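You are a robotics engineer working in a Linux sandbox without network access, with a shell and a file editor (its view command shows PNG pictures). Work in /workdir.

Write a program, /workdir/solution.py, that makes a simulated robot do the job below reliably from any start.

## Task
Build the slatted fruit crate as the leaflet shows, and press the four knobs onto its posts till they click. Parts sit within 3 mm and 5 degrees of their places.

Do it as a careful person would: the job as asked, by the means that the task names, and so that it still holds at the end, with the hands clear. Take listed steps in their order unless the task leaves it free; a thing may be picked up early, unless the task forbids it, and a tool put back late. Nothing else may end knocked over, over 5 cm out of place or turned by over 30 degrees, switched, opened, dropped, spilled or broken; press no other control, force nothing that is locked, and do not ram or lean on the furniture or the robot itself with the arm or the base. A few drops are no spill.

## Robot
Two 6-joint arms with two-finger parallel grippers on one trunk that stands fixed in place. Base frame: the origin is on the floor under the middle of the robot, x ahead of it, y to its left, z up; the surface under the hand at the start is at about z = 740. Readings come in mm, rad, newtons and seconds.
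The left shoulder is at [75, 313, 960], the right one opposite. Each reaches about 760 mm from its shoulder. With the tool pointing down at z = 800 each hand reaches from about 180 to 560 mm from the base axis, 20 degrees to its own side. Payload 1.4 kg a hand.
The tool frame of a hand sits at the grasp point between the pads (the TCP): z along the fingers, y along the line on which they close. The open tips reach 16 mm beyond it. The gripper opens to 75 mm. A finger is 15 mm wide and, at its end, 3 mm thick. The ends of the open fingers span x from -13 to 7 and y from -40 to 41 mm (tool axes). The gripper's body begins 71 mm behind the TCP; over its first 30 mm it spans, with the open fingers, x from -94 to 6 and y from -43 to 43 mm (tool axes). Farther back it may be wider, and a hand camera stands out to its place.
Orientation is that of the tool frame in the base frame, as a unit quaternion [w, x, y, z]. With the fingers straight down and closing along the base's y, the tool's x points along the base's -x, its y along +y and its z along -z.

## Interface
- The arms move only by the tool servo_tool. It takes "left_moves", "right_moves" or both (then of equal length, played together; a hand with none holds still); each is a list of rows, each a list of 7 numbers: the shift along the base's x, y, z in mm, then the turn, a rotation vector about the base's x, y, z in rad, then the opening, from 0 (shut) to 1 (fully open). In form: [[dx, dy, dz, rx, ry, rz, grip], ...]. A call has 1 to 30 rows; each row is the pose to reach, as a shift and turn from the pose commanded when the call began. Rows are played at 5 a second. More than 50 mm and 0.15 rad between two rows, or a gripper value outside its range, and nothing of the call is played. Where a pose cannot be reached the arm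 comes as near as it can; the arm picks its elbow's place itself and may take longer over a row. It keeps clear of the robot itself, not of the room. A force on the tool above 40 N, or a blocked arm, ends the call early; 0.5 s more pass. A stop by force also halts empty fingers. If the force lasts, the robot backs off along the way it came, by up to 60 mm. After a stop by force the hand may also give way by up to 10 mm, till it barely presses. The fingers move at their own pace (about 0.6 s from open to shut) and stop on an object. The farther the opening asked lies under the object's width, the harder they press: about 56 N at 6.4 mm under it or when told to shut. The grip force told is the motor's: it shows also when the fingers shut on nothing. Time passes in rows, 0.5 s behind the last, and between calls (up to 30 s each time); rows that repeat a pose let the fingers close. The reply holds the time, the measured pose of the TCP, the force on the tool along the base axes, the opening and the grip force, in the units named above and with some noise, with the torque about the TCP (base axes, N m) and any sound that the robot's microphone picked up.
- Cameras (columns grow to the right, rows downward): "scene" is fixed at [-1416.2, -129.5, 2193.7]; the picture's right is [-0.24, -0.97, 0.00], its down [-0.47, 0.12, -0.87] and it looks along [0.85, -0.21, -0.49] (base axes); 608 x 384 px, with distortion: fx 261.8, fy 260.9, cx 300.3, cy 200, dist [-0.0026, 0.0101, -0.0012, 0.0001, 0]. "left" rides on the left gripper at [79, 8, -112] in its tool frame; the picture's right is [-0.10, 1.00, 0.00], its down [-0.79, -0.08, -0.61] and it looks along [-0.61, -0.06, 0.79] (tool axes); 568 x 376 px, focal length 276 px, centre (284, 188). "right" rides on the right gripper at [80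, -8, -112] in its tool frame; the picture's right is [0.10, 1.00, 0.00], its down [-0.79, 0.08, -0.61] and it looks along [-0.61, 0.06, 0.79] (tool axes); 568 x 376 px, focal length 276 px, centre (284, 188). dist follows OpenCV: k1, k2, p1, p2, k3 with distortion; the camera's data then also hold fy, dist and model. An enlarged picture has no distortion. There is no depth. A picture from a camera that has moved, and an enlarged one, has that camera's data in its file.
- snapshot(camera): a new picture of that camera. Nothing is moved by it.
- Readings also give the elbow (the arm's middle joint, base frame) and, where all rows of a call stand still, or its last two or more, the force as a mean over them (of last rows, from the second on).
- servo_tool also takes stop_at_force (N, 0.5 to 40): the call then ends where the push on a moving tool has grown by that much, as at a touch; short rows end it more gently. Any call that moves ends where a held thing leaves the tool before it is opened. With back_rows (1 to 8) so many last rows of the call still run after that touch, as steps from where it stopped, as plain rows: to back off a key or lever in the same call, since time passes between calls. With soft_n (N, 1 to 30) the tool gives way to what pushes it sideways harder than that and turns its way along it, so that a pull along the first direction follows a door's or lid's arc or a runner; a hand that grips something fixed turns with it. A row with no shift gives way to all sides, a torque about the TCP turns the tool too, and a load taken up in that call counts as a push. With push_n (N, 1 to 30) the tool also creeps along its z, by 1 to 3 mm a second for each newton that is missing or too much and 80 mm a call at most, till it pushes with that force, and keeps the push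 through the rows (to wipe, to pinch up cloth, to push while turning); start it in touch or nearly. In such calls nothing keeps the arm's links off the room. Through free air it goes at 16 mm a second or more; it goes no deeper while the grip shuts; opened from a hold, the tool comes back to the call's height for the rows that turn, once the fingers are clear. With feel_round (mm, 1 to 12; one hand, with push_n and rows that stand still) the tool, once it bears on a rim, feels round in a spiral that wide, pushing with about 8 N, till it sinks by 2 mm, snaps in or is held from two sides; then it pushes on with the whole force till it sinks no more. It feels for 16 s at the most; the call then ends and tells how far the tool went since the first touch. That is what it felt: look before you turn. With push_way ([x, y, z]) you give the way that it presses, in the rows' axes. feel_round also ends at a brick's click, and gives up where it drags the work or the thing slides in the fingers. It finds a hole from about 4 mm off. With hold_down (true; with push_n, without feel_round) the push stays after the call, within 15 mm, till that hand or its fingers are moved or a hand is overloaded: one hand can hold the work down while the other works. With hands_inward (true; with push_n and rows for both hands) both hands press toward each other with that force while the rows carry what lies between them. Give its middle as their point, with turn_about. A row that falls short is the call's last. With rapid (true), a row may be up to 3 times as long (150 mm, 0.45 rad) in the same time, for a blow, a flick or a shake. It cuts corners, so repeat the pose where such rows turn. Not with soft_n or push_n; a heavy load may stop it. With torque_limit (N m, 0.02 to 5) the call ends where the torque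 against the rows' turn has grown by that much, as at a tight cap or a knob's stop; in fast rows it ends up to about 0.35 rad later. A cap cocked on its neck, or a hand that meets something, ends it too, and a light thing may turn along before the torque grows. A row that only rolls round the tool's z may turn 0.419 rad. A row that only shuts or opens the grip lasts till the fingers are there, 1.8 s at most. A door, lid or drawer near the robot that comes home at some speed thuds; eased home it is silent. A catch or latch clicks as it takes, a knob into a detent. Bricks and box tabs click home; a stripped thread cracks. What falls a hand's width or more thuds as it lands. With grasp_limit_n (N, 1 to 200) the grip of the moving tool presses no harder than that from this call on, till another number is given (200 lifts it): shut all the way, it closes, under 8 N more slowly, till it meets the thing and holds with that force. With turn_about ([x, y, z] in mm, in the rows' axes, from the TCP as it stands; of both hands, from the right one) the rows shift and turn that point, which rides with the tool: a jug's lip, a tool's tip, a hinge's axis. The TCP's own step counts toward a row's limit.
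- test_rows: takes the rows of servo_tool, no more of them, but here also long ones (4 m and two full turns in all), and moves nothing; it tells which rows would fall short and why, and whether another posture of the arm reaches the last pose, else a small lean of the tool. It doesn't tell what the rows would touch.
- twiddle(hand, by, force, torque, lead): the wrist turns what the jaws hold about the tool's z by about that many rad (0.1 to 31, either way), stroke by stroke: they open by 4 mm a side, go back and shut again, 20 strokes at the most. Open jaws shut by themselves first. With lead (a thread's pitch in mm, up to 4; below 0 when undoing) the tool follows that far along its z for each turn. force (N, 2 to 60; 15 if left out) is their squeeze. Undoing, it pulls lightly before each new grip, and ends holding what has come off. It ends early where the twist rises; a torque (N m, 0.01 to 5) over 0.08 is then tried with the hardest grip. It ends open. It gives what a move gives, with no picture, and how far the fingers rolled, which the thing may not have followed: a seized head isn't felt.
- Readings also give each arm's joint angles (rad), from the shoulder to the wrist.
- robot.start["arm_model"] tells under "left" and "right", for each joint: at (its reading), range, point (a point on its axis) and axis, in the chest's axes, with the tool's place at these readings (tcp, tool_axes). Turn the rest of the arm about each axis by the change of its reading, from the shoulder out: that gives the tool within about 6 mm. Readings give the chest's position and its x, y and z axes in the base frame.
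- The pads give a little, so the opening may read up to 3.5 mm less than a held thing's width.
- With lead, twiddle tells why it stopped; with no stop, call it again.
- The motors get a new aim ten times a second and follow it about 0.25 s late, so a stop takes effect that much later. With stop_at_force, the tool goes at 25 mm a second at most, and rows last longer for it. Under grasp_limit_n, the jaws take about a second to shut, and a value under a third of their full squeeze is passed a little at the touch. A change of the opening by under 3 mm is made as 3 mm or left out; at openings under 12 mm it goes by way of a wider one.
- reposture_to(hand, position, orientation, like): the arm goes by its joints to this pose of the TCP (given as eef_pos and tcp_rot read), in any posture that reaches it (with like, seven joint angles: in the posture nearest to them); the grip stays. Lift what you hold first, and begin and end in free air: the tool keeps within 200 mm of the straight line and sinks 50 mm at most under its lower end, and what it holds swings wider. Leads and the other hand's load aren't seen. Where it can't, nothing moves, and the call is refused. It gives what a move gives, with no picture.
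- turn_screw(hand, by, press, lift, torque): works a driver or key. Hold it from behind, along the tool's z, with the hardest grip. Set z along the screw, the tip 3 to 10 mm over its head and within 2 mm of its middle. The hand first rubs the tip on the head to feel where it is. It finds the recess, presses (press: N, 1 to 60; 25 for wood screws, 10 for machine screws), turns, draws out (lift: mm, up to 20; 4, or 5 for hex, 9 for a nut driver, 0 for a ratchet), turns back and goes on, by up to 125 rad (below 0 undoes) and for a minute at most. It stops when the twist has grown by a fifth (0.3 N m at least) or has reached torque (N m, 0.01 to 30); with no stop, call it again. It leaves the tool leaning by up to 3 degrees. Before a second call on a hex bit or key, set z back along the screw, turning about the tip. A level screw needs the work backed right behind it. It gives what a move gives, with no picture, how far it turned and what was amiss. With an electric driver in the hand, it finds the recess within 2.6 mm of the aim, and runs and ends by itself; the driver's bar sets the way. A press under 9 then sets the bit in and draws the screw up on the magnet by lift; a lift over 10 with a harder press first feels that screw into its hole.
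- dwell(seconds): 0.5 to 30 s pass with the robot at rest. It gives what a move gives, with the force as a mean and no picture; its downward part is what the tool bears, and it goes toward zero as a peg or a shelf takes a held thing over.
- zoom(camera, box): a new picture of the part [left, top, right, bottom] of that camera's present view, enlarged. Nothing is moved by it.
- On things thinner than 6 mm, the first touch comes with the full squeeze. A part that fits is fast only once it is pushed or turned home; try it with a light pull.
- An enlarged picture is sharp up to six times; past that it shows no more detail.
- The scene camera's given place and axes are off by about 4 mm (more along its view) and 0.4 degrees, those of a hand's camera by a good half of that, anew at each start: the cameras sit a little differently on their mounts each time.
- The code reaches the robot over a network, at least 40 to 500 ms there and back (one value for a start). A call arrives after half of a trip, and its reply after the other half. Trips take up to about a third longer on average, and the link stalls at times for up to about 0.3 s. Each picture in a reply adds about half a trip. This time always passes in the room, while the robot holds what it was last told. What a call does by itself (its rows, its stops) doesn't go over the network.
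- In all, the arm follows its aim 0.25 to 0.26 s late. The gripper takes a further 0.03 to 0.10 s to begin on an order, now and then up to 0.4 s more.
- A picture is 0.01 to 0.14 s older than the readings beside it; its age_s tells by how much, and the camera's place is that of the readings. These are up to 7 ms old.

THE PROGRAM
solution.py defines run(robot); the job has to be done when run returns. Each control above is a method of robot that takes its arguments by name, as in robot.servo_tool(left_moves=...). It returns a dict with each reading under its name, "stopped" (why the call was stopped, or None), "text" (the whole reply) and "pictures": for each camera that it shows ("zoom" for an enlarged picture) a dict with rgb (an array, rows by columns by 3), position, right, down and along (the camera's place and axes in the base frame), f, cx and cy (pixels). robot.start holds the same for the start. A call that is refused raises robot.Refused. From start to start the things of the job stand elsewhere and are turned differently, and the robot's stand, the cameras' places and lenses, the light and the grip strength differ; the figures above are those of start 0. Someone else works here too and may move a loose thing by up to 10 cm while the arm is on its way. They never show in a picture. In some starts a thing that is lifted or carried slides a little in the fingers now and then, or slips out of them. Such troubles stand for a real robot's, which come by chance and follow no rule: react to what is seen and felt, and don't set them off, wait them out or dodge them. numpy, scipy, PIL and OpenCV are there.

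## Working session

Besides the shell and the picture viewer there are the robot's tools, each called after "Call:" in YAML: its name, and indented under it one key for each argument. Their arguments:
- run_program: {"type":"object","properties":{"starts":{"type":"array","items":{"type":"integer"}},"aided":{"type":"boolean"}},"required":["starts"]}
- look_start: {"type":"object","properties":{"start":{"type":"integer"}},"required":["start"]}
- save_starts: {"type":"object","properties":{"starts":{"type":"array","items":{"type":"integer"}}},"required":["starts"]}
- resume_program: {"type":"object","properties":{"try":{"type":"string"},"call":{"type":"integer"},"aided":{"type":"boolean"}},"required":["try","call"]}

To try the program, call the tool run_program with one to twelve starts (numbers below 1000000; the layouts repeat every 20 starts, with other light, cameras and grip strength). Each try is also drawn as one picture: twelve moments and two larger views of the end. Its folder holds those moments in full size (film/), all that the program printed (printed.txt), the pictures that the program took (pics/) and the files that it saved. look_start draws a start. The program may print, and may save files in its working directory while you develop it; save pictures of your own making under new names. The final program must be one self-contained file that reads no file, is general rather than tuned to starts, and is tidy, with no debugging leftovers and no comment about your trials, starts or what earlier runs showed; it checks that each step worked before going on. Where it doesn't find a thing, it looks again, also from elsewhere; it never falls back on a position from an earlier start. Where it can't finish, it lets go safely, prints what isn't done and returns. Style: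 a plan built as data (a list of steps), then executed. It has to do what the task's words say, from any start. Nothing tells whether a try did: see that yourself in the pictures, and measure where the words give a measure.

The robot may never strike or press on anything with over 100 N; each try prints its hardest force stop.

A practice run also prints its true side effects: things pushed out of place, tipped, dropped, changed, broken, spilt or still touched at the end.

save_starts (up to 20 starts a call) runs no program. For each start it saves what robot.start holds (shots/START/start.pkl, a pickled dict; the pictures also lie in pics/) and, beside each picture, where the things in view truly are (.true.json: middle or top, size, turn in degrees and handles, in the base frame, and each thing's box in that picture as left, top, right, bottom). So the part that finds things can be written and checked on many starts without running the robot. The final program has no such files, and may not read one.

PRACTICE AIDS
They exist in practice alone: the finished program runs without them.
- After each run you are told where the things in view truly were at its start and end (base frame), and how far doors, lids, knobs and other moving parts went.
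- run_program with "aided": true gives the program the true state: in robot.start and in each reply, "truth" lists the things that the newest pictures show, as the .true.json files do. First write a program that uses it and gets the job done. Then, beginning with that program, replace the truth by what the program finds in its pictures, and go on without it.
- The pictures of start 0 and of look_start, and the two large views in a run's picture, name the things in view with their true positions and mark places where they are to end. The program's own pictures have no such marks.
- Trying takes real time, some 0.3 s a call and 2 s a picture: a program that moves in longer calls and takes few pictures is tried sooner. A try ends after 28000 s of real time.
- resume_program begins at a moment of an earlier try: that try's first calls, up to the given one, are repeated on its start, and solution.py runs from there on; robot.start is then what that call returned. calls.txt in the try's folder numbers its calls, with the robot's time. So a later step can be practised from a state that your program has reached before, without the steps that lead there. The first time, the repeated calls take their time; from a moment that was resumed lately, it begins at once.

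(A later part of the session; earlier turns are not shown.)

```bash
cd /workdir && cat src/e_search.py src/f_rig.py
```

```text
# ---------------------------------------------------------------- finding parts and the table

ON_SIDE = frame(rotation=rot((np.pi / 2, 0, 0)))
Probes = namedtuple("Probes", "weight inside outside")


def upright_pairs(places, low, high):
    return np.array([[(x, y, low), (x, y, high)] for x, y, *_ in places]).reshape(-1, 2, 3)


def slat_probes(length, width, height):
    """Groups of point pairs on a level slat: both of an inside pair show it, and one of an outside pair does not."""
    half, sides, low, high = length / 2, np.array([-1, 1]), -height / 2, height / 2
    groups = [Probes(2, upright_pairs(grid(np.linspace(12 - half, half - 12, 12), sides * (width / 2 - 3.5)),
                                      low + 3, high),
                     upright_pairs(grid(np.linspace(12 - half, half - 12, 8), sides * (width / 2 + 4.5)), low, high))]
    return groups + [Probes(0.7, upright_pairs(grid([end * (half - 4)], sides * 5), low + 3, high),
                            upright_pairs(grid([end * (half + 5)], sides * 5), low, high)) for end in sides]


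def knob_probes():
    half = KNOB_HEIGHT / 2
    return [Probes(1, upright_pairs(circle(0, 0, 0, KNOB_RADIUS - 4, 8), 3 - half, half - 2),
                   upright_pairs(circle(0, 0, 0, KNOB_RADIUS + 4.5, 12), -half, half))]


def crate_probes(stack_top):
    floor = np.vstack([grid([-75, -25, 25, 75], np.linspace(-85, 85, 5)), grid([-124, 124], [-POST_Y, POST_Y])])
    around = np.vstack([grid(np.linspace(-120, 120, 7), [-99, 99]), grid([-137, 137], np.linspace(-80, 80, 5))])
    notches = grid([-104, 104], [-45, 0, 45]) if stack_top <= RUNNER_HEIGHT + 6 else []
    posts = np.vstack([upright_pairs(POSTS, z, z + 10) for z in (45, 70, 95, 120)])
    return [Probes(2, upright_pairs(floor, 15, 20), upright_pairs(around, 0, stack_top)),
            Probes(1, posts, upright_pairs(notches, 0, 21))]


class Finder:
    """Looks for parts in those areas of a picture that the model does not explain."""

    def __init__(self, world, arm, picture):
        self.world, self.picture, self.camera = world, picture, arm.camera()
        self.known, self.open = world.explained(self.camera, picture), ~world.blind(arm, picture)[0]
        self.open[[0, -1]] = self.open[:, [0, -1]] = False
        self.free = np.where(self.known, 0.75, (1 - picture.maps.max(0)) * (picture.shades[..., 2] < 0.45))
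        self.random = np.random.default_rng(0)

    def sample(self, image, poses, points):
        pixels = self.picture.project(apply(inv(self.camera) @ poses, points.reshape(-1, 3)))
        pixels = np.clip(pixels, 0, self.picture.size - 1).astype(int)
        return image[pixels[..., 1], pixels[..., 0]].reshape(len(poses), *points.shape[:-1])

    def rate(self, poses, groups, inside, outside):
        """Per pose and group of probes: how well those in view agree, and which share of them is in view."""
        agreement, in_view = [], []
        for group in groups:
            for values in (self.sample(inside, poses, group.inside).min(2),
                           self.sample(outside, poses, group.outside).max(2)):
                seen = np.isfinite(values)
                agreement.append(np.where(seen, values, 0).sum(1) / np.maximum(seen.sum(1), 1))
                in_view.append(seen.sum(1) / max(seen.shape[1], 1))
        return np.array(agreement).T, np.array(in_view).T

    def holes_show(self, part, poses):
        """How clearly a slat's upper face shows its holes (0 to 1); nan where they are out of view."""
        light = np.where(self.open & ~self.known, self.picture.shades[..., 2], np.nan)
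        holes = part.holes + (0, 0, SLAT_HEIGHT / 2)
        beside = holes - np.sign(part.holes) * 16
        return np.clip((self.sample(light, poses, beside) - self.sample(light, poses, holes)) / 0.3, 0, 1)

    def find(self, part, on_side=False):
        """Poses on the table at which the picture shows such a part, the best first."""
        size = part.size[[0, 2, 1]] if on_side else part.size
        colour, height = self.picture.maps[part.colour], size[2] / 2
        if part.kind == "crate":
            tops = [p.pose[2, 3] + p.size[2] / 2 for p in self.world.stock if p.parent is part and p.kind != "knob"]
            groups, colour, height = crate_probes(max(tops + [RUNNER_HEIGHT + 6])), self.picture.maps.max(0), 0
        else:
            groups = knob_probes() if part.kind == "knob" else slat_probes(*size)
        inside = np.where(self.open & ~self.known, colour, np.nan)
        outside = np.where(self.open, self.free, np.nan)
        weights = np.repeat([group.weight for group in groups], 2)

        def score(places):
            poses = flat(*places[:, :2].T, TABLE_Z + height, places[:, 2])
            agreement, in_view = self.rate(poses, groups, inside, outside)
            total = ((agreement - 0.5) * in_view) @ weights
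            if part.kind in SLAT_LENGTH and not on_side:
                total += 0.4 * np.nansum(self.holes_show(part, poses) - 0.5, axis=1)
            return total

        rays = self.picture.rays(np.argwhere(inside > 0.6)[:, ::-1] + 0.5) @ self.camera[:3, :3].T
        rays = rays[rays[:, 2] < -0.3]
        seeds = (self.camera[:3, 3] + rays * (TABLE_Z + 12 - self.camera[2, 3]) / rays[:, 2:])[:, :2]
        seeds = seeds[(seeds[:, 0] < 820) & (np.abs(seeds[:, 1]) < 850)]
        if len(seeds) < 25:
            return []
        seeds = np.unique(seeds // 3, axis=0) * 3 + 1.5
        count = min(6000, 10 * len(seeds))
        places = np.c_[seeds[self.random.integers(len(seeds), size=count)], self.random.uniform(0, np.pi, count)]
        places = self.jittered(places, (0.22 * size[0], 0.15 * size[1], 0))
        places = places[np.argsort(-score(places))[:150]]
        for scale in np.geomspace(1, 0.12, 12):
            trials = self.jittered(np.repeat(places, 8, axis=0), scale * np.array([size[0] / 9, 7, 0.12]))
            trials[::8] = places
            places = trials[8 * np.arange(len(places)) + score(trials).reshape(-1, 8).argmax(1)]
        places = places[np.argsort(-score(places))]
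        if part.last_pose is not None:
            places[:, 2] = yaw_of(part.last_pose) + wrap(places[:, 2] - yaw_of(part.last_pose), np.pi)

        poses = flat(*places[:, :2].T, TABLE_Z + height, places[:, 2])
        agreement, in_view = self.rate(poses, groups, inside, outside)
        good = ((agreement > 0.7) | (in_view < 0.3)).all(1) & (agreement[:, 0] > 0.8)
        good &= in_view[:, :2].min(1) > (0.8 if part.kind == "knob" else 0.5)
        if part.kind in SLAT_LENGTH:
            ends = (in_view[:, 2:].reshape(-1, 2, 2) > 0.3).all(2).sum(1)
            holes = self.holes_show(part, poses)
            good &= (ends >= (2 if part.colour == WOOD else 1)) & (np.isfinite(holes).any(1))
            good &= ~(holes > 0.5).any(1) if on_side else ~(holes < 0.5).any(1)
        found = []
        for pose in poses[good]:
            if all((np.abs(apply(inv(other), pose[:3, 3])) > size * (0.8, 0.8, -1)).sum() > 1 for other in found):
                found.append(pose)
        return [pose @ ON_SIDE if on_side else pose for pose in found]

    def jittered(self, places, spread):
        """Places (x, y, yaw) moved at random along, across and about themselves."""
        along, across, turn = (self.random.normal(size=places.shape) * spread).T
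        cos, sin = np.cos(places[:, 2]), np.sin(places[:, 2])
        return places + np.c_[along * cos - across * sin, along * sin + across * cos, turn]


def outline(part, pose, margin=0.0):
    x, y = part.size[:2] / 2 + margin
    return apply(flat(*pose[:3, 3], yaw_of(pose)), rectangle(-x, x, -y, y, 0))


class Table:
    """A map of the table top, made from pictures with their cameras' poses and blind areas."""

    CELL, CORNER, SHAPE = 4.0, np.array([80.0, -900.0]), (200, 450)

    def __init__(self, world, views):
        places = (grid(*map(np.arange, self.SHAPE)) + 0.5) * self.CELL + self.CORNER
        points = np.c_[places, np.full(len(places), TABLE_Z)]
        votes = np.zeros(len(points))
        for picture, camera, blind in views:
            at = apply(inv(camera), points)
            pixels = picture.project(at)
            index = tuple(np.clip(pixels, 0, picture.size - 1).astype(int).T[::-1])
            shown = picture.contains(pixels) & (at[:, 2] > 50) & ~(blind | world.explained(camera, picture))[index]
            shade = cv2.blur(picture.shades, (3, 3))[index]
            grey = (norm(shade[:, :2]) < 0.13) & (shade[:, 2] > -0.85) & (shade[:, 2] < 0.4)
            votes += shown * (2 * grey - 1) / norm(at) ** 4
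        top = (votes > 0).reshape(self.SHAPE).astype(np.uint8)
        self.paint(top, [outline(part, world.pose(part), 8) for part in world.on(None)], 1)
        top = cv2.morphologyEx(top, cv2.MORPH_CLOSE, np.ones((7, 7)))
        rows, columns = self.cells(np.array([world.pose(part)[:3, 3] for part in world.parts]))
        along = self.extent(top[:, columns.min():columns.max() + 1].mean(1), rows)
        across = self.extent(top[along.start:rows.max() + 1].mean(0), columns)
        self.top = np.zeros_like(top)
        self.top[along, across] = cv2.morphologyEx(top, cv2.MORPH_OPEN, np.ones((7, 7)))[along, across]

    @staticmethod
    def extent(profile, inside):
        """The stretch around the given cells over which most of the ground is table."""
        edges = np.r_[-1, np.flatnonzero(profile < 0.45), len(profile)]
        return slice(edges[edges < inside.min()].max() + 1, edges[edges > inside.max()].min())

    def cells(self, points):
        index = np.clip((points[..., :2] - self.CORNER) / self.CELL, 0, np.array(self.SHAPE) - 1).astype(int)
        return index[..., 0], index[..., 1]

    def paint(self, image, outlines, value):
        for corners in outlines:
            cells = ((corners[:, :2] - self.CORNER) / self.CELL - 0.5)[:, ::-1]
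            cv2.fillConvexPoly(image, (cells * 16).astype(np.int32), value, shift=4)

    def room(self, points, taken=()):
        """The points' distances from the table's edge and from the outlines that are taken."""
        free = self.top.copy()
        self.paint(free, taken, 0)
        free[[0, -1]] = free[:, [0, -1]] = 0
        return (cv2.distanceTransform(free, cv2.DIST_L2, 5) * self.CELL - self.CELL / 2)[self.cells(points)]


# ---------------------------------------------------------------- moving and looking

FULL_OPENING = 75.0
REACH_MARGIN = 0.1


class Failure(Exception):
    """A step did not work."""


class Rig:
    """The robot and its model of the table. All poses are true ones, not readings."""

    def __init__(self, robot, stock):
        self.robot = robot
        self.arms = [Arm(hand, robot.start) for hand in HANDS]
        self.world = World(self.arms, stock)
        self.out = set(self.arms)

    def servo(self, arm, steps, **options):
        rows = [[*map(float, step), arm.grip] for step in steps]
        reply = self.robot.servo_tool(**{arm.hand + "_moves": rows}, **options)
        before = arm.angles
        for each in self.arms:
            each.read(reply)
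        self.world.arm_moved(arm, arm.angles - before)
        if reply["stopped"] or "ound" in reply["text"]: note("stopped:", reply["stopped"], [l for l in reply["text"].splitlines() if "ound" in l])  # DEV
        if arm.load and arm.opening < 12:
            part, arm.load = arm.load, None
            self.world.forget(part)
            raise Failure(f"the {part} slipped out of the fingers")
        return reply

    def follow(self, arm, poses, **options):
        """Takes the tool through poses, one row each."""
        readings = [arm.read_pose] + [arm.as_read(pose) for pose in poses]
        for first in range(0, len(poses), 24):
            steps = [difference(pose, readings[first]) for pose in readings[first + 1:first + 25]]
            reply = self.servo(arm, steps, **options)
            if reply["stopped"]:
                break
        return reply

    def straight(self, arm, goal, step=15.0, **options):
        return self.follow(arm, line(arm.tool(), goal, step), **options)

    def set_opening(self, arm, opening):
        arm.grip = opening / FULL_OPENING
        return self.servo(arm, np.zeros((3, 6)))

    @staticmethod
    def swing(arm, start, goal):
        """Poses from start to goal along which the joints turn evenly."""
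        first, last = arm.solve(start)[0], arm.solve(goal)[0]
        for count in itertools.count(1):
            poses = [start] + [arm.chain(first + (last - first) * k / count)[0] for k in range(1, count)] + [goal]
            steps = np.array([difference(b, a) for a, b in zip(poses, poses[1:])])
            if norm(steps[:, :3]).max() < 35 and norm(steps[:, 3:]).max() < 0.12:
                return poses[1:]

    @staticmethod
    def drawn_in(arm, pose, height, radius):
        """A reachable pose like this one, at least so high and at most so far from the shoulder."""
        outward = (pose[:3, 3] - arm.shoulder) * (1, 1, 0)
        pose = raised(pose, max(0, height - pose[2, 3]))
        for back in np.arange(max(0, norm(outward) - radius), 300, 10):
            moved = frame(-unit(outward) * back) @ pose
            if arm.solve(moved)[1] > REACH_MARGIN:
                break
        return moved

    def travel(self, arm, goal):
        """Goes to goal by the lowest way that keeps clear of everything, with the other arm parked."""
        for other in self.out - {arm}:
            self.park(other)
        self.out.add(arm)
        self.route(arm, goal)

    def park(self, arm):
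        self.route(arm, frame((230, arm.side * 400, 980), tool_down(arm.side * 0.6, 0.1)))
        self.out.discard(arm)

    def route(self, arm, goal):
        start, load = arm.tool(), arm.load and (arm.load, arm.load.pose)
        opening = max(arm.opening, round(arm.grip * FULL_OPENING))
        needed = min(20.0, self.world.clearances([start, goal], opening, load).min()) - 1.5
        routes = [[self.swing(arm, start, goal)]] if norm(difference(goal, start)[:3]) < 150 or not load else []
        for height, radius in itertools.product((820, 870, 935, 970), (420, 330, 520)):
            up, over = (self.drawn_in(arm, pose, height, radius) for pose in (start, goal))
            routes.append([line(start, up, 25), self.swing(arm, up, over), line(over, goal, 25)])
        best = -np.inf, None
        for legs in routes:
            poses = [start] + sum(legs, [])
            dense = [p for a, b in zip(poses, poses[1:]) for p in line(a, b, 14, 0.07)]
            best = max(best, (self.world.clearances(dense, opening, load).min(), legs), key=lambda pair: pair[0])
            if best[0] >= needed:
                break
        if best[0] < min(needed, 5.0):
            raise Failure("there is no free way for the arm")
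        for leg in best[1]:
            if len(leg) > 1 or leg is best[1][-1] or norm(difference(leg[0], arm.tool())[:3]) > 5:
                if self.follow(arm, leg)["stopped"]:
                    raise Failure("the arm was stopped on its way")

    def look(self, arm):
        """Brings the model up to date with a new picture: parts that are gone are forgotten, missing ones sought."""
        world, picture = self.world, Picture(self.robot.snapshot(camera=arm.hand)["pictures"][arm.hand])
        arm.read_pose = picture.read_pose @ inv(arm.mount)
        if arm.load:
            world.loosen(arm.load, in_hand(1.0, 0.015))
        before = world.save()
        camera = arm.camera()  # DEV
        support = world.fit(arm, picture)
        if self.amiss(support):
            note("amiss", {p: np.round(support[p], 2) for p in self.amiss(support)})  # DEV
            world.restore(before)
            world.arm_moved(arm, np.ones(6))
            for part in self.amiss(support):
                world.loosen(part, in_hand(12.0, 0.2) if part is arm.load else resting(6.0, 0.04))
            support = self.fit_or_forget(arm, picture)
        support.update(self.seek(arm, picture))
        self.support = support
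        note("look", arm.hand[0], difference(arm.camera(), camera)[:3].round(1), " ".join("%s%.0f" % (p.kind[0], 100 * s.share) for p, s in support.items() if s.length > 60), level=2)  # DEV
        return picture

    def amiss(self, support, least=0.5):
        """The parts on the table or in the hand that the picture does not show where they should be."""
        result = []
        for part in support:
            family = [support[p] for p in support if part in (p, p.parent)]
            length = sum(s.length for s in family)
            if not isinstance(part.parent, Part) and length > min(1.5 * part.size[0], 250):
                if sum(s.length * s.share for s in family) < least * length:
                    result.append(part)
        return result

    def fit_or_forget(self, arm, picture, new=()):
        before = self.world.save()
        support = self.world.fit(arm, picture)
        gone = [p for p in self.amiss(support) if p.parent is None]
        gone += [p for p in new if p not in gone and support.get(p, UNSEEN).share < (0.75 if p.kind == "knob" else 0.6)]
        if gone:
            note("gone", {p: np.round(support.get(p, 0), 2) for p in gone})  # DEV
            self.world.restore(before)
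            for part in gone:
                self.world.forget(part)
            support = self.world.fit(arm, picture)
        return support

    def seek(self, arm, picture):
        """Adds the missing parts that the picture shows."""
        world, support = self.world, {}
        for _, alike in itertools.groupby(world.stock, key=repr):
            missing = [part for part in alike if part.pose is None]
            if not missing:
                continue
            finder = Finder(world, arm, picture)
            poses = finder.find(missing[0])
            if not poses and missing[0].kind in SLAT_LENGTH and any(p.last_pose is not None for p in missing):
                poses = finder.find(missing[0], on_side=True)
            for part, pose in zip(missing, poses):
                world.put_as_seen(part, pose, arm, resting(4.0, 1e-3 if part.kind == "knob" else 0.04))
                note("found", part, pose[:3, 3].round(0), np.degrees(yaw_of(pose)).round(0), "on side" * int(pose[2, 2] < 0.5), level=2)  # DEV
            if poses:
                support = self.fit_or_forget(arm, picture, missing[:len(poses)])
        return support
```

```bash
cd /workdir && cat src/g_planner.py src/h_builder.py src/z_run.py
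```

```text
# ---------------------------------------------------------------- choosing grasps and places

WORK_OPENING = 38
PLAN_MARGIN = REACH_MARGIN + 0.04
Seat = namedtuple("Seat", "kind colour pose")
Hold = namedtuple("Hold", "cost pose")
Grasp = namedtuple("Grasp", "arm part pose hold")


def hold_at(along, underside, tilt, cost=0.0):
    """The tool's pose on a part, with the pads about `along` from its middle and the tips just above its underside."""
    height = underside + 3.5 + 16 * np.cos(tilt) + 7 * np.sin(tilt)
    return Hold(cost + 0.8 * tilt ** 2, frame((along, 0, height), tool_down(0, tilt)))


def slat_holds(kind, choices):
    near_hole = HOLE_INSET - SLAT_LENGTH[kind] / 2
    return [hold_at(near_hole + gap, -SLAT_HEIGHT / 2, tilt, abs(gap - 45) / 400) for gap, tilt in choices]


def round_holds(underside):
    return [hold_at(np.cos(tilt) - 7 * np.sin(tilt), underside, tilt) for tilt in (0, 0.15, 0.3, 0.45, 0.6)]


# Holds that keep the near hole in view and let the gripper pass between the posts, and holds for mere carrying.
FITTING_HOLDS = {kind: slat_holds(kind, [(42, 0), (45, 0.15), (50, 0.3), (60, 0.45), (30, 0.1), (56, 0.15), (68, 0.6)])
                 for kind in SLAT_LENGTH}
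CARRYING_HOLDS = {kind: slat_holds(kind, grid(np.arange(15, length - 60, 15), [-0.2, 0, 0.2, 0.4, 0.6]))
                  for kind, length in SLAT_LENGTH.items()}
FITTING_HOLDS["knob"] = CARRYING_HOLDS["knob"] = round_holds(-KNOB_HEIGHT / 2)


def alike_poses(arm, kind, poses, count=9):
    """The same placings turned so that they look no different: end for end, or, for a knob, toward the arm."""
    if kind != "knob":
        return np.array([poses, poses @ flat(0, 0, 0, np.pi)])
    x, y, _ = np.moveaxis(poses[..., :3, 3] - arm.shoulder, -1, 0)
    turns = 0.4 * np.array([0, 1, -1, 2, -2, 3, -3, 4, -4])[:count]
    return np.array([poses @ flat(0, 0, 0, np.arctan2(y, x) - yaw_of(poses) + turn) for turn in turns])


def margin_over(arm, tools, heights):
    return np.min([arm.solve(raised(tools, height))[1] for height in heights], axis=0)


def entry_height(seat):
    """How far above its seat a part's underside is level with the posts' tips."""
    return POST_TOP - seat.pose[2, 3] + (KNOB_HEIGHT if seat.kind == "knob" else SLAT_HEIGHT) / 2


def spine(part):
    return grid(np.linspace(-1, 1, 9) * (part.size[0] - part.size[1]) / 2, [0], [0])


def elbow_room(part):
    """How far from the crate a part's middle line must lie for the gripper to pass the walls built by its turn."""
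    return 34 if part.colour == WOOD else 52


class Planner:
    """Decides which arm takes which part and how, and where parts and crate are to go."""

    def __init__(self, world, table):
        self.world, self.table, self.arms = world, table, world.arms
        self.crate = world.stock[0]

    def loose(self, seat=None):
        return [p for p in self.world.on(None) if p is not self.crate and (seat is None or seat[:2] == (p.kind, p.colour))]

    def is_clear(self, tool, ignore=()):
        """Whether the open gripper can come straight down to this pose."""
        way = [raised(tool, height) for height in (0, 10, 20, 35, 55, 80, 105, 130)]
        return self.world.clearances(way, WORK_OPENING, ignore=ignore).min() > 2.5

    def reachable_grasps(self, part, arm, holds):
        poses = alike_poses(arm, part.kind, part.pose)
        margins = margin_over(arm, poses[:, None] @ np.array([hold.pose for hold in holds]), (0, 35))
        costs = 0.01 * np.arange(len(poses))[:, None] + [hold.cost for hold in holds] + np.maximum(0, 0.2 - margins)
        return [(costs[i, k], Grasp(arm, part, poses[i], holds[k])) for i, k in np.argwhere(margins > REACH_MARGIN)]

    def clear_grasps(self, options):
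        return (grasp for _, grasp in sorted(options, key=lambda option: option[0])
                if self.is_clear(grasp.pose @ grasp.hold.pose))

    def can_take(self, arm, part):
        return bool(self.reachable_grasps(part, arm, CARRYING_HOLDS[part.kind]))

    def way_in(self, arm, seat, hold_pose, crate_pose=None, margin=REACH_MARGIN):
        """The seat, turned so that the arm can bring a part down onto it with this hold, or None."""
        crate_pose = self.crate.pose if crate_pose is None else crate_pose
        poses = alike_poses(arm, seat.kind, crate_pose @ seat.pose)
        margins = margin_over(arm, poses @ hold_pose, (0, entry_height(seat) + 12))
        best = np.argmax(np.minimum(margins, 0.2) - 0.001 * np.arange(len(poses)))
        return inv(crate_pose) @ poses[best] if margins[best] > margin else None

    def uses(self, seat, crate_pose=None):
        """The arms and holds that can fill a seat."""
        return [(arm, hold) for arm in self.arms for hold in FITTING_HOLDS[seat.kind]
                if self.way_in(arm, seat, hold.pose, crate_pose) is not None]

    def fitting_grasp(self, seat):
        """The best grasp that takes a loose part straight to its seat, or None. Parts near the crate go first."""
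        options, uses = [], self.uses(seat)
        for part in self.loose(seat):
            if part.pose[2, 2] > 0.9:
                extra = norm(part.pose[:3, 3] - self.crate.pose[:3, 3]) / 1000
                extra += 0.3 * all(self.can_take(arm, part) for arm in self.arms) * (len({a for a, _ in uses}) > 1)
                options += [(cost + extra, grasp) for arm, hold in uses
                            for cost, grasp in self.reachable_grasps(part, arm, [hold])]
        return next(self.clear_grasps(options), None)

    def spots(self, part, uses, zone=()):
        """Free poses on the table for a part, and how hard it is to take it from each for one of the uses."""
        turns = [0] if part.kind == "knob" else np.arange(12) * np.pi / 12
        x, y, yaw = grid(np.arange(200, 680, 10), np.arange(-760, 760, 10), turns).T
        poses = flat(x, y, TABLE_Z + part.size[2] / 2, yaw)
        taken = [outline(p, p.pose, 19) for p in self.loose() if p is not part] + list(zone)
        taken.append(outline(self.crate, self.crate.pose, 12 if len(zone) else elbow_room(part) - 8))
        room = self.table.room(apply(poses, spine(part)), taken).min(1)
        poses, room = poses[room > 14], room[room > 14]
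        effort = np.full(len(poses), np.inf)
        for arm, hold in uses:
            margins = margin_over(arm, alike_poses(arm, part.kind, poses, 1) @ hold.pose, (0, 35)).max(0)
            effort = np.minimum(effort, np.where(margins > PLAN_MARGIN, hold.cost, np.inf))
        return poses, effort + np.maximum(0, 30 - room) / 60

    def free_spot(self, arm, part, hold_pose, start, poses, costs):
        """The cheapest of the poses that the arm can set the part down at, or None."""
        turned = alike_poses(arm, part.kind, poses, 3)
        costs = costs + norm(turned[..., :3, 3] - start[:3, 3]) / 600 + np.abs(wrap(yaw_of(turned) - yaw_of(start))) / 6
        costs[margin_over(arm, turned @ hold_pose, (0, 35)) < PLAN_MARGIN] = np.inf
        for index in np.argsort(costs, axis=None)[:120:3]:
            spot = turned.reshape(-1, 4, 4)[index]
            if np.isfinite(costs.flat[index]) and self.is_clear(raised(spot @ hold_pose, 2), [part]):
                return spot
        return None

    def shift(self, part, uses, zone=()):
        """A grasp and a spot outside the zone that bring a part to hand for one of the uses, or None."""
        poses, effort = self.spots(part, uses, zone)
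        options = [o for arm in self.arms for o in self.reachable_grasps(part, arm, CARRYING_HOLDS[part.kind])]
        grasps = list(itertools.islice(self.clear_grasps(options), 8))
        for costs in [effort] + [np.minimum(effort, 3)] * bool(len(zone)):
            for grasp in grasps:
                spot = self.free_spot(grasp.arm, part, grasp.hold.pose, grasp.pose, poses, costs)
                if spot is not None:
                    return grasp, spot
        return None

    # -- the crate's working place

    def building_effort(self, poses, seats, margins):
        """For each pose of the crate, how awkward it is to fill the seats there (inf if some are out of reach)."""
        total, efforts = np.zeros(len(poses)), {}
        for seat in seats:
            if (*seat.pose[:2, 3],) not in efforts:
                entry = poses @ raised(seat.pose, entry_height(seat) + 12)
                efforts[(*seat.pose[:2, 3],)] = np.array([np.min([
                    np.where(arm.solve(alike_poses(arm, seat.kind, entry, 1) @ hold.pose)[1].max(0) > margins,
                             hold.cost, np.inf) for hold in FITTING_HOLDS[seat.kind][:5]], axis=0) for arm in self.arms])
        for _, alike in itertools.groupby(sorted(seats, key=lambda s: s[:2]), key=lambda s: s[:2]):
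            alike = list(alike)
            effort = np.array([efforts[(*seat.pose[:2, 3],)] for seat in alike])
            total += effort.min(1).sum(0)
            for index, arm in enumerate(self.arms):
                out_of_reach = sum(not self.can_take(arm, part) for part in self.loose(alike[0]))
                total += 3 * np.maximum(0, np.isinf(effort[:, 1 - index]).sum(0) - len(alike) + out_of_reach)
        return total

    def crate_place(self, seats):
        """Where the crate is to stand, the zone it needs, and the first move that clears its way (or None)."""
        now = np.array([*self.crate.pose[:2, 3], yaw_of(self.crate.pose)])
        places = grid(np.arange(280, 660, 12), np.arange(-320, 321, 20), now[2] + np.radians(np.arange(-90, 91, 10)))
        feet = apply(flat(*places[:, :2].T, TABLE_Z, places[:, 2]), [(x, y, 0) for x, y in POSTS])
        places = np.vstack([now, places[self.table.room(feet).min(1) > 18]])
        moves = np.arange(len(places)) > 0
        costs = self.building_effort(flat(*places[:, :2].T, TABLE_Z, places[:, 2]), seats,
                                     np.where(moves, PLAN_MARGIN, REACH_MARGIN + 0.01))
        costs += 1.2 * moves + norm((places - now) * (1, 1, 120)) / 500
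        places, moves, costs = (values[np.isfinite(costs)] for values in (places, moves, costs))
        ways = now + np.linspace(0, 1, 13)[:, None, None] * (places - now)
        ways = flat(ways[..., 0], ways[..., 1], TABLE_Z, ways[..., 2])
        parts, into = self.loose(), np.linalg.inv(ways)
        in_way = np.zeros((len(parts), len(places)), bool)
        for row, part in zip(in_way, parts):
            local = apply(into, apply(part.pose, spine(part)))[..., :2]
            gaps = norm(np.maximum(np.abs(local) - self.crate.size[:2] / 2, 0)).min(2)
            row[:] = (gaps[-1] < elbow_room(part) - 6 * ~moves) | (moves & (gaps[1:].min(0) < 21))
        for index in np.argsort(costs + in_way.sum(0))[:240:4]:
            way, blockers = ways[:, index], list(itertools.compress(parts, in_way[:, index]))
            shifts = self.clearing(way, blockers, seats)
            if shifts is not None and (not moves[index] or self.drag(way[-1])):
                note("crate place", places[index].round(2), "cost %.2f" % costs[index], blockers)  # DEV
                return way[-1] if moves[index] else None, shifts
        raise Failure("there is no room to work on the crate")

    def clearing(self, way, blockers, seats):
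        """The grasps and spots that take the blockers out of the crate's way, or None if there is no room."""
        saved, shifts = self.world.save(), []
        for part in sorted(blockers, key=lambda p: -p.size[0]):
            zone = [outline(self.crate, pose, 16) for pose in way]
            zone.append(outline(self.crate, way[-1], elbow_room(part) - 6))
            seat = next(s for s in seats if s[:2] == (part.kind, part.colour))
            shifts.append(self.shift(part, self.uses(seat, way[-1]), zone))
            if shifts[-1] is None:
                break
            part.pose = shifts[-1][1]
        self.world.restore(saved)
        return None if None in shifts else shifts

    def drag(self, goal):
        """The arm, its hold on a post and the crate's poses for the longest pull toward goal, or None."""
        way = np.array([self.crate.pose] + line(self.crate.pose, goal, 7, 0.04))
        tops = [p.pose[2, 3] + SLAT_HEIGHT / 2 for p in self.world.on(self.crate) if p.kind != "knob"]
        bare = [post for post in POSTS if not any(
            p.kind == "knob" and norm(p.pose[:2, 3] - post) < 20 for p in self.world.on(self.crate))]
        options = []
        for arm, post, hold in itertools.product(self.arms, bare, round_holds(max(tops + [90]))):
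            holds = flat(*post, 0, np.arange(24) * np.pi / 12) @ hold.pose
            margins = margin_over(arm, way[:, None] @ holds, (0, 60))
            counts = np.cumprod(margins > REACH_MARGIN, axis=0).sum(0)
            options += [(-count + hold.cost - min(0.3, margins[:count, k].min()), arm, holds[k], way[:count])
                        for k, count in enumerate(counts) if count > min(4, len(way) - 1)]
        return next((option[1:] for option in sorted(options, key=lambda option: option[0])
                     if self.is_clear(way[0] @ option[2])), None)


# ---------------------------------------------------------------- the job

# Where the left arm's tool goes to look over the table (x, y, z, heading, tilt); the right arm mirrors it.
VIEWS = [(330, 150, 950, -0.5, 0.05), (300, 330, 960, 0.0, 0.0), (330, 480, 950, 0.4, 0.05), (220, 220, 950, -0.3, -0.1),
         (460, 170, 940, 1.2, 0.1), (460, 500, 940, -1.2, 0.1), (420, 160, 940, -1.2, 0.15), (430, 330, 950, 0.1, 0.2),
         (400, 440, 940, 1.3, 0.1), (260, 420, 950, 1.0, 0.0), (400, 60, 950, -0.2, 0.3), (280, 60, 940, -1.4, 0.0)]
ATTEMPTS = 6


class Builder(Rig):
    """Carries out the steps of the plan."""

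    def __init__(self, robot, plan):
        self.crate = Part("crate", WOOD)
        self.open_seats = [seat for step in plan for seat in step.seats]
        parts = [Part(seat.kind, seat.colour) for seat in self.open_seats]
        super().__init__(robot, [self.crate] + sorted(parts, key=lambda p: (-p.size[0], -p.colour)))
        self.planner = None

    # -- looking around

    def view(self, arm, view):
        x, y, z, heading, tilt = view
        self.travel(arm, frame((x, arm.side * y, z), tool_down(arm.side * heading, tilt)))
        picture = self.look(arm)
        return picture, arm.camera(), self.world.blind(arm, picture)[0]

    def survey(self, step):
        """Finds the parts, the table's edges and how the cameras sit."""
        views = []
        for arm in self.arms[::-1]:
            views += [self.view(arm, view) for view in VIEWS[:6]]
            if not self.world.fit_fingertips(arm, [view[0] for view in views[-6:]]):
                raise Failure(f"the {arm.hand} camera does not show the fingertips")
            note("mount", arm.errors[MOUNT][:3], np.degrees(arm.errors[ZERO]))  # DEV
        self.find_missing()
        self.planner = Planner(self.world, Table(self.world, views))

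    def find_missing(self):
        """Looks from one place after another, the most promising first, until every part is found."""
        def missing():
            return [part for part in self.world.stock if part.pose is None]

        def distance(choice):
            arm, (x, y, _, heading, _) = choice
            centre = x + 90 * np.cos(heading), arm.side * (y + 90 * np.sin(heading))
            hints = [part.last_pose[:2, 3] for part in missing() if part.last_pose is not None]
            return min([norm(hint - centre) for hint in hints], default=0) + 150 * (arm not in self.out)

        choices = list(itertools.product(self.arms, VIEWS[::-1]))
        while missing():
            if not choices:
                raise Failure("not found: " + ", ".join(map(repr, missing())))
            self.view(*choices.pop(int(np.argmin([distance(choice) for choice in choices]))))

    # -- taking and setting down

    def close_on(self, arm, part, hold, width, rise):
        """Brings the fingers down around a part under the camera's eye and shuts them."""
        planned = part.pose @ hold

        def goal(height):
            if part.pose is None or norm(difference(part.pose @ hold, planned)[:3]) > 15:
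                raise Failure(f"the {part} is no longer where it was")
            return raised(part.pose @ hold, height)

        arm.grip = WORK_OPENING / FULL_OPENING
        self.travel(arm, self.drawn_in(arm, goal(rise + 45), 0, np.inf))
        self.look(arm)
        for _ in range(4):
            self.travel(arm, goal(rise))
            self.look(arm)
            miss = difference(goal(rise), arm.tool())
            if norm(miss[:3]) < 3 and norm(miss[3:]) < 0.03:
                break
        if self.world.clearances(line(arm.tool(), goal(0), 8), WORK_OPENING).min() < 1:
            raise Failure(f"something lies too near the {part}")
        if self.straight(arm, goal(0), 7)["stopped"]:
            raise Failure(f"the fingers met something at the {part}")
        self.look(arm)
        miss = difference(goal(0), arm.tool())
        note("at", part, miss[:3].round(1), np.degrees(miss[3:]).round(1), level=2)  # DEV
        if norm(miss[:3]) > 2.5:
            self.straight(arm, goal(0), 5)
        self.set_opening(arm, 0)
        if not width - 4 <= arm.opening <= width + 2:
            raise Failure(f"the fingers did not get the {part}")

    def take(self, grasp):
        arm, part, pose, hold = grasp
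        note("take", arm.hand, part, pose[:3, 3].round(0), "hold", hold.pose[:3, 3].round(0), round(np.arcsin(hold.pose[0, 2]), 2))  # DEV
        part.pose = pose
        self.close_on(arm, part, hold.pose, part.size[1], part.size[2] + 6)
        offset = difference(inv(arm.tool()) @ part.pose, inv(hold.pose)) * (1, 0, 1, 0, 1, 0)
        self.world.put(part, arm, displaced(inv(hold.pose), offset), np.array([1.0, 0.3, 1.0, 0.008, 0.015, 0.008]))
        arm.load = part
        self.straight(arm, raised(arm.tool(), 32), 10)
        self.look(arm)

    def let_go(self, arm, parent, pose, sigma, height):
        """Opens the fingers, notes where the load now is, and raises the hand to look at it."""
        part, arm.load = arm.load, None
        self.set_opening(arm, WORK_OPENING - 2)
        self.world.put(part, parent, pose, sigma)
        self.rise(arm, height)
        self.look(arm)

    def rise(self, arm, height):
        """Straight up, as near to that height as the arm reaches."""
        way = line(arm.tool(), raised(arm.tool(), max(0, height - arm.tool()[2, 3])), 14)
        self.follow(arm, way[:1] + list(itertools.takewhile(lambda pose: arm.solve(pose)[1] > 0.03, way[1:])))

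    def set_down(self, arm, spot):
        part = arm.load
        note("set down", part, spot[:3, 3].round(0), np.degrees(yaw_of(spot)).round(0))  # DEV
        self.travel(arm, raised(spot, 32) @ inv(part.pose))
        self.look(arm)
        way = [raised(spot, height) @ inv(part.pose) for height in (4, 12, 22)]
        if self.world.clearances(way, WORK_OPENING, (part, part.pose)).min() < 1:
            raise Failure(f"the place for the {part} is no longer free")
        self.straight(arm, raised(spot, 0.5) @ inv(part.pose), 7)
        pose = self.world.pose(part)
        self.let_go(arm, None, flat(*pose[:2, 3], spot[2, 3], yaw_of(pose)),
                    resting(2.0, 1e-3 if part.kind == "knob" else 0.015), TABLE_Z + 75)

    def move(self, grasp, spot):
        self.take(grasp)
        self.set_down(grasp.arm, spot)

    # -- the crate's place

    def arrange(self, step=None):
        """Draws the crate to where the arms reach all its sides, after clearing its way."""
        for _ in range(20):
            self.find_missing()
            goal, shifts = self.planner.crate_place(self.open_seats)
            if shifts:
                self.move(*shifts[0])
            elif goal is None:
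                return
            else:
                self.pull(*self.planner.drag(goal))
        raise Failure("the crate could not be brought within reach")

    def pull(self, arm, hold, way):
        crate = self.crate
        note("pull", arm.hand, hold[:3, 3].round(0), "to", way[-1][:2, 3].round(0), np.degrees(yaw_of(way[-1])).round(0))  # DEV
        rise = POST_TOP + 28 - hold[2, 3]
        self.close_on(arm, crate, hold, 2 * POST_RADIUS, rise)
        hold = raised(inv(crate.pose) @ arm.tool(), 1)
        self.follow(arm, [pose @ hold for pose in way[1:]])
        self.set_opening(arm, WORK_OPENING)
        pose = arm.tool() @ inv(hold)
        self.world.put(crate, None, flat(*pose[:2, 3], TABLE_Z, yaw_of(pose)), resting(4.0, 0.04))
        self.rise(arm, arm.tool()[2, 3] + rise + 15)
        self.look(arm)

    # -- building

    def build(self, step):
        """Fills a step's seats, the one that is hardest to reach first."""
        while seats := [seat for seat in step.seats if any(seat is other for other in self.open_seats)]:
            self.find_missing()
            seat = min(seats, key=lambda s: len(self.planner.uses(s)))
            if not self.planner.uses(seat):
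                self.arrange()
            grasp = self.planner.fitting_grasp(seat) or self.bring_to_hand(seat)
            self.take(grasp)
            pose = self.planner.way_in(grasp.arm, seat, inv(grasp.part.pose), margin=REACH_MARGIN / 2)
            if pose is None:
                raise Failure(f"the {grasp.part} cannot be brought to its place as it is held")
            (self.press if seat.kind == "knob" else self.thread)(grasp.arm, seat._replace(pose=pose))
            self.open_seats = [other for other in self.open_seats if other is not seat]

    def bring_to_hand(self, seat):
        """Moves a part that cannot go straight to its seat to where it can, and gives the grasp for that."""
        for _ in range(3):
            shifts = (self.planner.shift(part, self.planner.uses(seat)) for part in self.planner.loose(seat))
            shift = next(filter(None, shifts), None)
            if shift is None:
                self.arrange()
            else:
                self.move(*shift)
            if grasp := self.planner.fitting_grasp(seat):
                return grasp
        raise Failure("no part for this step can be brought within reach")

    def tool_for(self, arm, seat, height):
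        """The tool's pose that holds the load's underside so far above the posts' tips, over its seat."""
        if self.crate.pose is None or norm(self.crate.pose[:3, 3] - self.crate_seen[:3, 3]) > 15:
            raise Failure("the crate is no longer where it was")
        return self.crate.pose @ raised(seat.pose, entry_height(seat) + height) @ inv(arm.load.pose)

    def hole_offsets(self, arm, seat):
        """Where the lower mouths of the load's holes are, seen from the tips of their posts."""
        part = arm.load
        mouths = (part.holes if part.kind in SLAT_LENGTH else np.zeros((1, 3))) - UP * part.size[2] / 2
        tips = apply(raised(seat.pose, entry_height(seat)), mouths)
        return apply(inv(self.crate.pose) @ self.world.pose(part), mouths) - tips

    def line_up(self, arm, seat):
        """Brings the load's holes just over the posts' tips."""
        for _ in range(8):
            self.straight(arm, self.tool_for(arm, seat, 4), 4)
            self.look(arm)
            self.tool_for(arm, seat, 4)
            offsets = self.hole_offsets(arm, seat)
            note("line up", offsets.ravel().round(1), level=2)  # DEV
            if norm(offsets[:, :2]).max() < 1.0 and np.ptp(offsets[:, 2]) < 4:
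                return
        if norm(offsets[:, :2]).max() > 2.0:
            raise Failure(f"the {arm.load} could not be lined up with the posts")

    def enter(self, arm, seat, depth):
        """Sets the load on the posts' tips and sees that it has gone over them."""
        self.crate_seen = self.crate.pose
        self.travel(arm, self.tool_for(arm, seat, 12))
        self.look(arm)
        for _ in range(4):
            self.line_up(arm, seat)
            stopped = self.straight(arm, self.tool_for(arm, seat, -depth), 3)["stopped"]
            self.world.loosen(arm.load, in_hand(2.0, 0.06))
            self.world.loosen(self.crate, resting(1.0, 0.005))
            self.look(arm)
            self.tool_for(arm, seat, 0)
            offsets = self.hole_offsets(arm, seat)
            note("entered", offsets.ravel().round(1), arm.force, stopped)  # DEV
            if not stopped and offsets[:, 2].max() < -depth / 2 and norm(offsets[:, :2]).max() < 2.5:
                return
            self.straight(arm, raised(arm.tool(), depth + 8), 4)
            self.world.loosen(arm.load, in_hand(1.0, 0.03))
            self.look(arm)
        raise Failure(f"the {arm.load} would not go onto the posts")

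    def thread(self, arm, seat):
        """Slides the slat in the hand down its two posts."""
        part, depth = arm.load, 12
        self.enter(arm, seat, depth)
        heights = np.arange(-depth, 2 - entry_height(seat), -2.0)
        clear = self.world.clearances([self.tool_for(arm, seat, h) for h in heights], WORK_OPENING - 2) > 2.5
        lowest = heights[max(0, np.cumprod(clear).sum() - 1)]
        for height in np.linspace(-depth, lowest, 2 + int(-lowest // 60))[1:]:
            if self.straight(arm, self.tool_for(arm, seat, height), 6)["stopped"]:
                break
            self.world.loosen(self.crate, resting(1.0, 0.005))
        note("release", round(entry_height(seat) + lowest), "above the seat", arm.force, level=2)  # DEV
        self.let_go(arm, self.crate, seat.pose, np.array([0.7, 0.7, 6.0, 0.02, 0.02, 0.005]), TABLE_Z + POST_TOP + 40)
        self.check_seated(part, seat)

    def check_seated(self, part, seat):
        miss, support = difference(part.pose, seat.pose), self.support.get(part, UNSEEN)
        note("seated", part, miss[:3].round(1), np.degrees(miss[3:]).round(1), np.round(support, 2))  # DEV
        self.world.put(part, self.crate, displaced(seat.pose, miss * (1, 1, 0, 0, 0, 1)),
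                       resting(0.5, 1e-3 if part.kind == "knob" else 0.004))

    def press(self, arm, seat):
        """Presses the knob in the hand onto its post until it clicks."""
        part = arm.load
        self.enter(arm, seat, 6)
        for k in range(8):  # DEV
            reply = self.straight(arm, raised(arm.tool(), -2.5), 1.3)  # DEV
            self.look(arm)  # DEV
            note("press", self.hole_offsets(arm, seat).round(1), arm.force, reply["stopped"], reply["text"][:0])  # DEV
            if "click" in reply["text"] or reply["stopped"]: note(reply["text"]); break  # DEV
        self.let_go(arm, self.crate, seat.pose, np.array([0.7, 0.7, 4.0, 0.02, 0.02, 1e-3]), TABLE_Z + POST_TOP + 50)
        self.check_seated(part, seat)

    # -- when something has gone wrong

    def free_hands(self):
        """Sets down what a hand still holds, and raises the hands."""
        for arm in list(self.out):
            if arm.load:
                part = arm.load
                self.rise(arm, TABLE_Z + POST_TOP + 35 if arm.tool()[2, 3] > TABLE_Z + 60 else TABLE_Z + 55)
                self.look(arm)
                poses, effort = self.planner.spots(part, [(arm, hold) for hold in FITTING_HOLDS[part.kind]])
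                spot = self.planner.free_spot(arm, part, inv(part.pose), self.world.pose(part), poses, np.minimum(effort, 3))
                if spot is None:
                    raise Failure(f"there is no room to set the {part} down")
                self.set_down(arm, spot)
            else:
                self.set_opening(arm, max(arm.opening + 6, WORK_OPENING - 2) if arm.opening < 60 else FULL_OPENING)
                self.rise(arm, TABLE_Z + POST_TOP + 40)

    def withdraw(self, step=None):
        for arm in list(self.out):
            self.park(arm)

    def carry_out(self, step):
        """Runs a step, starting it over from what the cameras show whenever it goes wrong."""
        for attempt in range(ATTEMPTS):
            try:
                if attempt:
                    self.free_hands()
                step.action(self, step)
                return True
            except Failure as failure:
                print(f"{step.name}: {failure}")
        return False


Step = namedtuple("Step", "name action seats", defaults=[()])


def layer(number, kind, colour):
    height = RUNNER_HEIGHT + (number + 0.5) * SLAT_HEIGHT
    places = [(i * POST_X, 0, height, np.pi / 2) if kind == "short" else (0, i * POST_Y, height, 0) for i in (1, -1)]
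    return [Seat(kind, colour, flat(*place)) for place in places]


KNOB_SEATS = [Seat("knob", BROWN, flat(x, y, RUNNER_HEIGHT + 6 * SLAT_HEIGHT + KNOB_HEIGHT / 2, 0)) for x, y in POSTS]
PLAN = [
    Step("find the parts", Builder.survey),
    Step("bring the floor within reach", Builder.arrange),
    Step("first two short slats", Builder.build, layer(0, "short", WOOD)),
    Step("two long plain slats", Builder.build, layer(1, "long", WOOD)),
    Step("second two short slats", Builder.build, layer(2, "short", WOOD)),
    Step("two long red slats", Builder.build, layer(3, "long", RED)),
    Step("last two short slats", Builder.build, layer(4, "short", WOOD)),
    Step("two long green slats", Builder.build, layer(5, "long", GREEN)),
    Step("four knobs", Builder.build, KNOB_SEATS),
    Step("take the hands away", Builder.withdraw),
]


def run(robot):
    builder = Builder(robot, PLAN)
    for number, step in enumerate(PLAN):
        if not builder.carry_out(step):
            print("Not done: " + "; ".join(later.name for later in PLAN[number:]))
            return
    print("The crate is built.")
```

```bash
cd /workdir && for f in lib note recorder replay dry tile; do echo "=== $f"; cat dev/$f.py; done
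```

```text
=== lib
import glob,pickle,json,sys,time
sys.path.insert(0,'/workdir/dev')
from tile import tile
for f in sorted(glob.glob('/workdir/src/[a-y]_*.py')): exec(compile(open(f).read(),f,'exec'))
np.set_printoptions(precision=2,suppress=True,linewidth=220)
def truth_parts(s):
    th={}
    for c in ['scene','left','right']:
        for t in json.load(open(f'/workdir/shots/{s%20}/pics/000_{c}.true.json'))['things']: th[(t['name'],tuple(t['centre']))]=t
    out=[]
    for t in th.values():
        n=t['name']; c=t['centre']; y=np.radians(t['yaw'])
        if 'crate' in n: out.append(('crate',WOOD,flat(c[0],c[1],740,y)))
        elif 'knob' in n: out.append(('knob',BROWN,flat(*c,0)))
        else: out.append((n.split()[0],{'plain':WOOD,'red':RED,'green':GREEN}[n.split()[1]],flat(*c,y)))
    return out
def draw_trace(rgb,trace,s=2):
    im=cv2.resize(np.ascontiguousarray(rgb[:,:,::-1]),None,fx=s,fy=s,interpolation=cv2.INTER_CUBIC)
    if trace is None: return im
    e,px,res,q,good=trace
    for p,g,qq in zip(px,good,q):
        cv2.circle(im,(int(p[0]*s*4-2),int(p[1]*s*4-2)),3,(0,255,255) if g else (255,0,255) if qq>0.3 else (255,100,0),-1,cv2.LINE_AA,2)
    return im
=== note


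NOTES = []
def note(*a, level=1):
    NOTES.append((level, ' '.join(str(x) for x in a)))
    if level <= int(__import__('os').environ.get('V', 2)): print('[%d]' % CALLS[0], *a)
CALLS = [0]
=== recorder


class Recorder:
    """DEV: logs all calls for replay."""
    def __init__(self, robot):
        self.robot, self.start, self.Refused, self.log = robot, robot.start, robot.Refused, []
        self.log.append(('start', {}, robot.start))
    def __getattr__(self, name):
        def call(**kw):
            r = getattr(self.robot, name)(**kw)
            k = dict(r)
            k['pictures'] = {n: dict(p, rgb=cv2.imencode('.png', p['rgb'])[1]) for n, p in r.get('pictures', {}).items()}
            self.log.append((name, kw, k))
            return r
        return call
    def save(self):
        import pickle
        pickle.dump(self.log, open('log.pkl', 'wb'))


def truth_list(reply):
    t = reply['truth']
    return t if isinstance(t, list) else t['things']


def parts_from_truth(things):
    out = []
    for t in things:
        n = t['name']; c = t['centre']; y = np.radians(t['yaw'])
        if 'crate' in n: p = Part('crate', WOOD, flat(c[0], c[1], 740, y))
        elif 'knob' in n: p = Part('knob', BROWN, flat(*c, 0))
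        elif 'slat' in n: p = Part(n.split()[0], {'plain': WOOD, 'red': RED, 'green': GREEN}[n.split()[1]], flat(*c, y))
        else: continue
        if not any(norm(q.pose[:3, 3] - p.pose[:3, 3]) < 3 for q in out): out.append(p)
    return out
np.set_printoptions(precision=2, suppress=True, linewidth=200)
=== replay
"""usage: replay.py rundir [calls to draw...]; replays a log through the present solution.py"""
import sys,pickle,cv2,numpy as np,os
sys.path.insert(0,'/workdir/dev'); from tile import tile
ns={'__name__':'sol'}; exec(compile(open('/workdir/solution.py').read(),'solution.py','exec'),ns)
class End(BaseException): pass
class Replay:
    Refused=RuntimeError
    def __init__(s,log): s.log=log; s.start=log[0][2]; s.i=0; s.rgb=None; s.stop=10**9
    def __getattr__(s,name):
        def call(**kw):
            s.i+=1
            if s.i>=min(len(s.log),s.stop) or s.log[s.i][0]!=name: print('replay ends at',s.i,name); raise End
            r=dict(s.log[s.i][2]); r['pictures']={n:dict(p,rgb=cv2.imdecode(p['rgb'],1)) for n,p in r['pictures'].items()}
            for p in r['pictures'].values(): s.rgb=p['rgb']
            return r
        return call
def draw_trace(rgb,trace,s=2):
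    im=cv2.resize(np.ascontiguousarray(rgb[:,:,::-1]),None,fx=s,fy=s,interpolation=cv2.INTER_CUBIC)
    if trace is None: return im
    e,px,res,q,good=trace
    for p,g,qq in zip(px,good,q):
        cv2.circle(im,(int(p[0]*s*4-2),int(p[1]*s*4-2)),4,(0,255,255) if g else (255,0,255) if qq>0.3 else (255,100,0),-1,cv2.LINE_AA,2)
    return im
rb=Replay(pickle.load(open(sys.argv[1]+'/log.pkl','rb'))); want=[int(a) for a in sys.argv[2:]]; ims=[]
if want: rb.stop=max(want)+1
fit=ns['World'].fit
def spy(self,*a,**k):
    self.trace=None; r=fit(self,*a,**k)
    if rb.i in want:
        im=draw_trace(rb.rgb,self.trace,float(os.environ.get('S',1.7))); cv2.putText(im,str(rb.i),(5,25),0,0.8,(255,255,255),2); ims.append(im)
    return r
ns['World'].fit=spy; ns['Recorder'].save=lambda s:None
try: ns['run'](rb)
except End: pass
if ims: tile(ims,'/workdir/dev/t.png',2 if len(ims)<7 else 3)
=== dry
"""kinematic dry run of the planning on the saved layouts; look() is a no-op and the arms are perfect"""
exec(open('/workdir/dev/lib.py').read()); exec(open('/workdir/dev/note.py').read())
from scipy.spatial.transform import Rotation as Rot
EDGE=json.load(open('/workdir/dev/edges.json'))
class Dry(Builder):
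    def follow(self,arm,poses,**o):
        q,m=arm.solve(np.array(poses)); self.rows+=len(poses); CALLS[0]+=1
        if m.min()<0.0: note('   UNREACHABLE row',m.min().round(2),poses[m.argmin()][:3,3].round(0),sys._getframe(1).f_code.co_name,level=0)
        arm.read_pose=poses[-1]; arm.angles=q[-1]; arm.opening=arm.opening if arm.grip==0 else round(arm.grip*75); return {'stopped':None,'text':'click'}
    def set_opening(self,arm,o):
        arm.grip=o/75; arm.opening=o if o else self.w
    def close_on(self,arm,part,hold,width,rise): self.w=round(width); super().close_on(arm,part,hold,width,rise)
    def look(self,arm): self.support={}; self.looks+=1
    def move(self,*a): self.moves+=1; super().move(*a); self.snap()
    def pull(self,*a): self.pulls+=1; super().pull(*a); self.snap()
    def snap(self):
        if len(self.open_seats)==16: self.last=draw(self)
    def survey(self,step): pass
def draw(b):
    tb=b.planner.table; im=cv2.cvtColor(tb.top*200+40,cv2.COLOR_GRAY2BGR)
    for p in b.world.on(None): tb.paint(im,[outline(p,p.pose)],{WOOD:(60,140,200),BROWN:(20,50,110),RED:(0,0,255),GREEN:(0,160,0)}[p.colour])
    return im[::-1,::-1][30:-15,20:-15].copy()
def layout(s):
    T=truth_parts(s); rng=np.random.default_rng(s); front,left,right=EDGE[str(s%20)]
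    while sum(t[0]=='knob' for t in T)<4:
        q=flat(rng.uniform(front+40,620),rng.uniform(-100,left-60),752,0)
        def gap(t):
            p=Part(*t[:2]); return norm(np.maximum(np.abs(apply(inv(t[2]),q[:3,3]))[:2]-p.size[:2]/2,0))
        if min(map(gap,T))>38 and norm(q[:2,3]-(60,300))<620: T.append(('knob',BROWN,q))
    return T,(front,left,right)
def dry(s):
    class RB: start=pickle.load(open(f'/workdir/shots/{s%20}/start.pkl','rb'))
    b=Dry(RB(),PLAN); b.rows=b.looks=b.moves=b.pulls=0; W=b.world; T,(front,left,right)=layout(s); CALLS[0]=0
    for k,c,pose in T:
        p=next(p for p in W.stock if p.pose is None and (p.kind,p.colour)==(k,c)); W.put(p,None,pose,resting(1,.01))
    if any(p.pose is None for p in W.stock): print(s,'incomplete truth'); return
    tb=Table.__new__(Table); tb.top=np.zeros(Table.SHAPE,np.uint8); tb.paint(tb.top,[np.array(rectangle(front,front+650,right,left,0))],1)
    b.planner=Planner(W,tb); first=b.last=draw(b); t=time.time(); ok=True
    for step in PLAN:
        if step.name.startswith('first'): m0=b.moves
        if not b.carry_out(step): ok=False; break
    print(s,'OK' if ok else 'FAILED','moves',b.moves,'pulls',b.pulls,'crate',b.crate.pose[:2,3].round(0),np.degrees(wrap(yaw_of(b.crate.pose),np.pi)).round(0),'looks',b.looks,'calls',CALLS[0],'rows',b.rows,'%.0fs'%(time.time()-t),flush=True)
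    cv2.putText(first,str(s),(5,20),0,.6,(0,255,255)); return np.vstack([first,b.last])
if __name__=='__main__':
    from multiprocessing import Pool
    ims=[i for i in Pool(2).map(dry,[int(a) for a in sys.argv[1:]] or range(20),1) if i is not None]
    tile(ims,'/workdir/dev/t.png',4)
=== tile
import sys,cv2,numpy as np
def tile(files,out,cols,scale=1.0):
    ims=[cv2.imread(f) if isinstance(f,str) else f for f in files]
    ims=[cv2.resize(i,None,fx=scale,fy=scale,interpolation=cv2.INTER_CUBIC if scale>1 else cv2.INTER_AREA) for i in ims]
    h=max(i.shape[0] for i in ims);w=max(i.shape[1] for i in ims)
    rows=(len(ims)+cols-1)//cols
    o=np.zeros((rows*h,cols*w,3),np.uint8)
    for k,i in enumerate(ims): o[k//cols*h:k//cols*h+i.shape[0],k%cols*w:k%cols*w+i.shape[1]]=i
    cv2.imwrite(out,o)
if __name__=='__main__':
    tile(sys.argv[4:],sys.argv[1],int(sys.argv[2]),float(sys.argv[3]))
```

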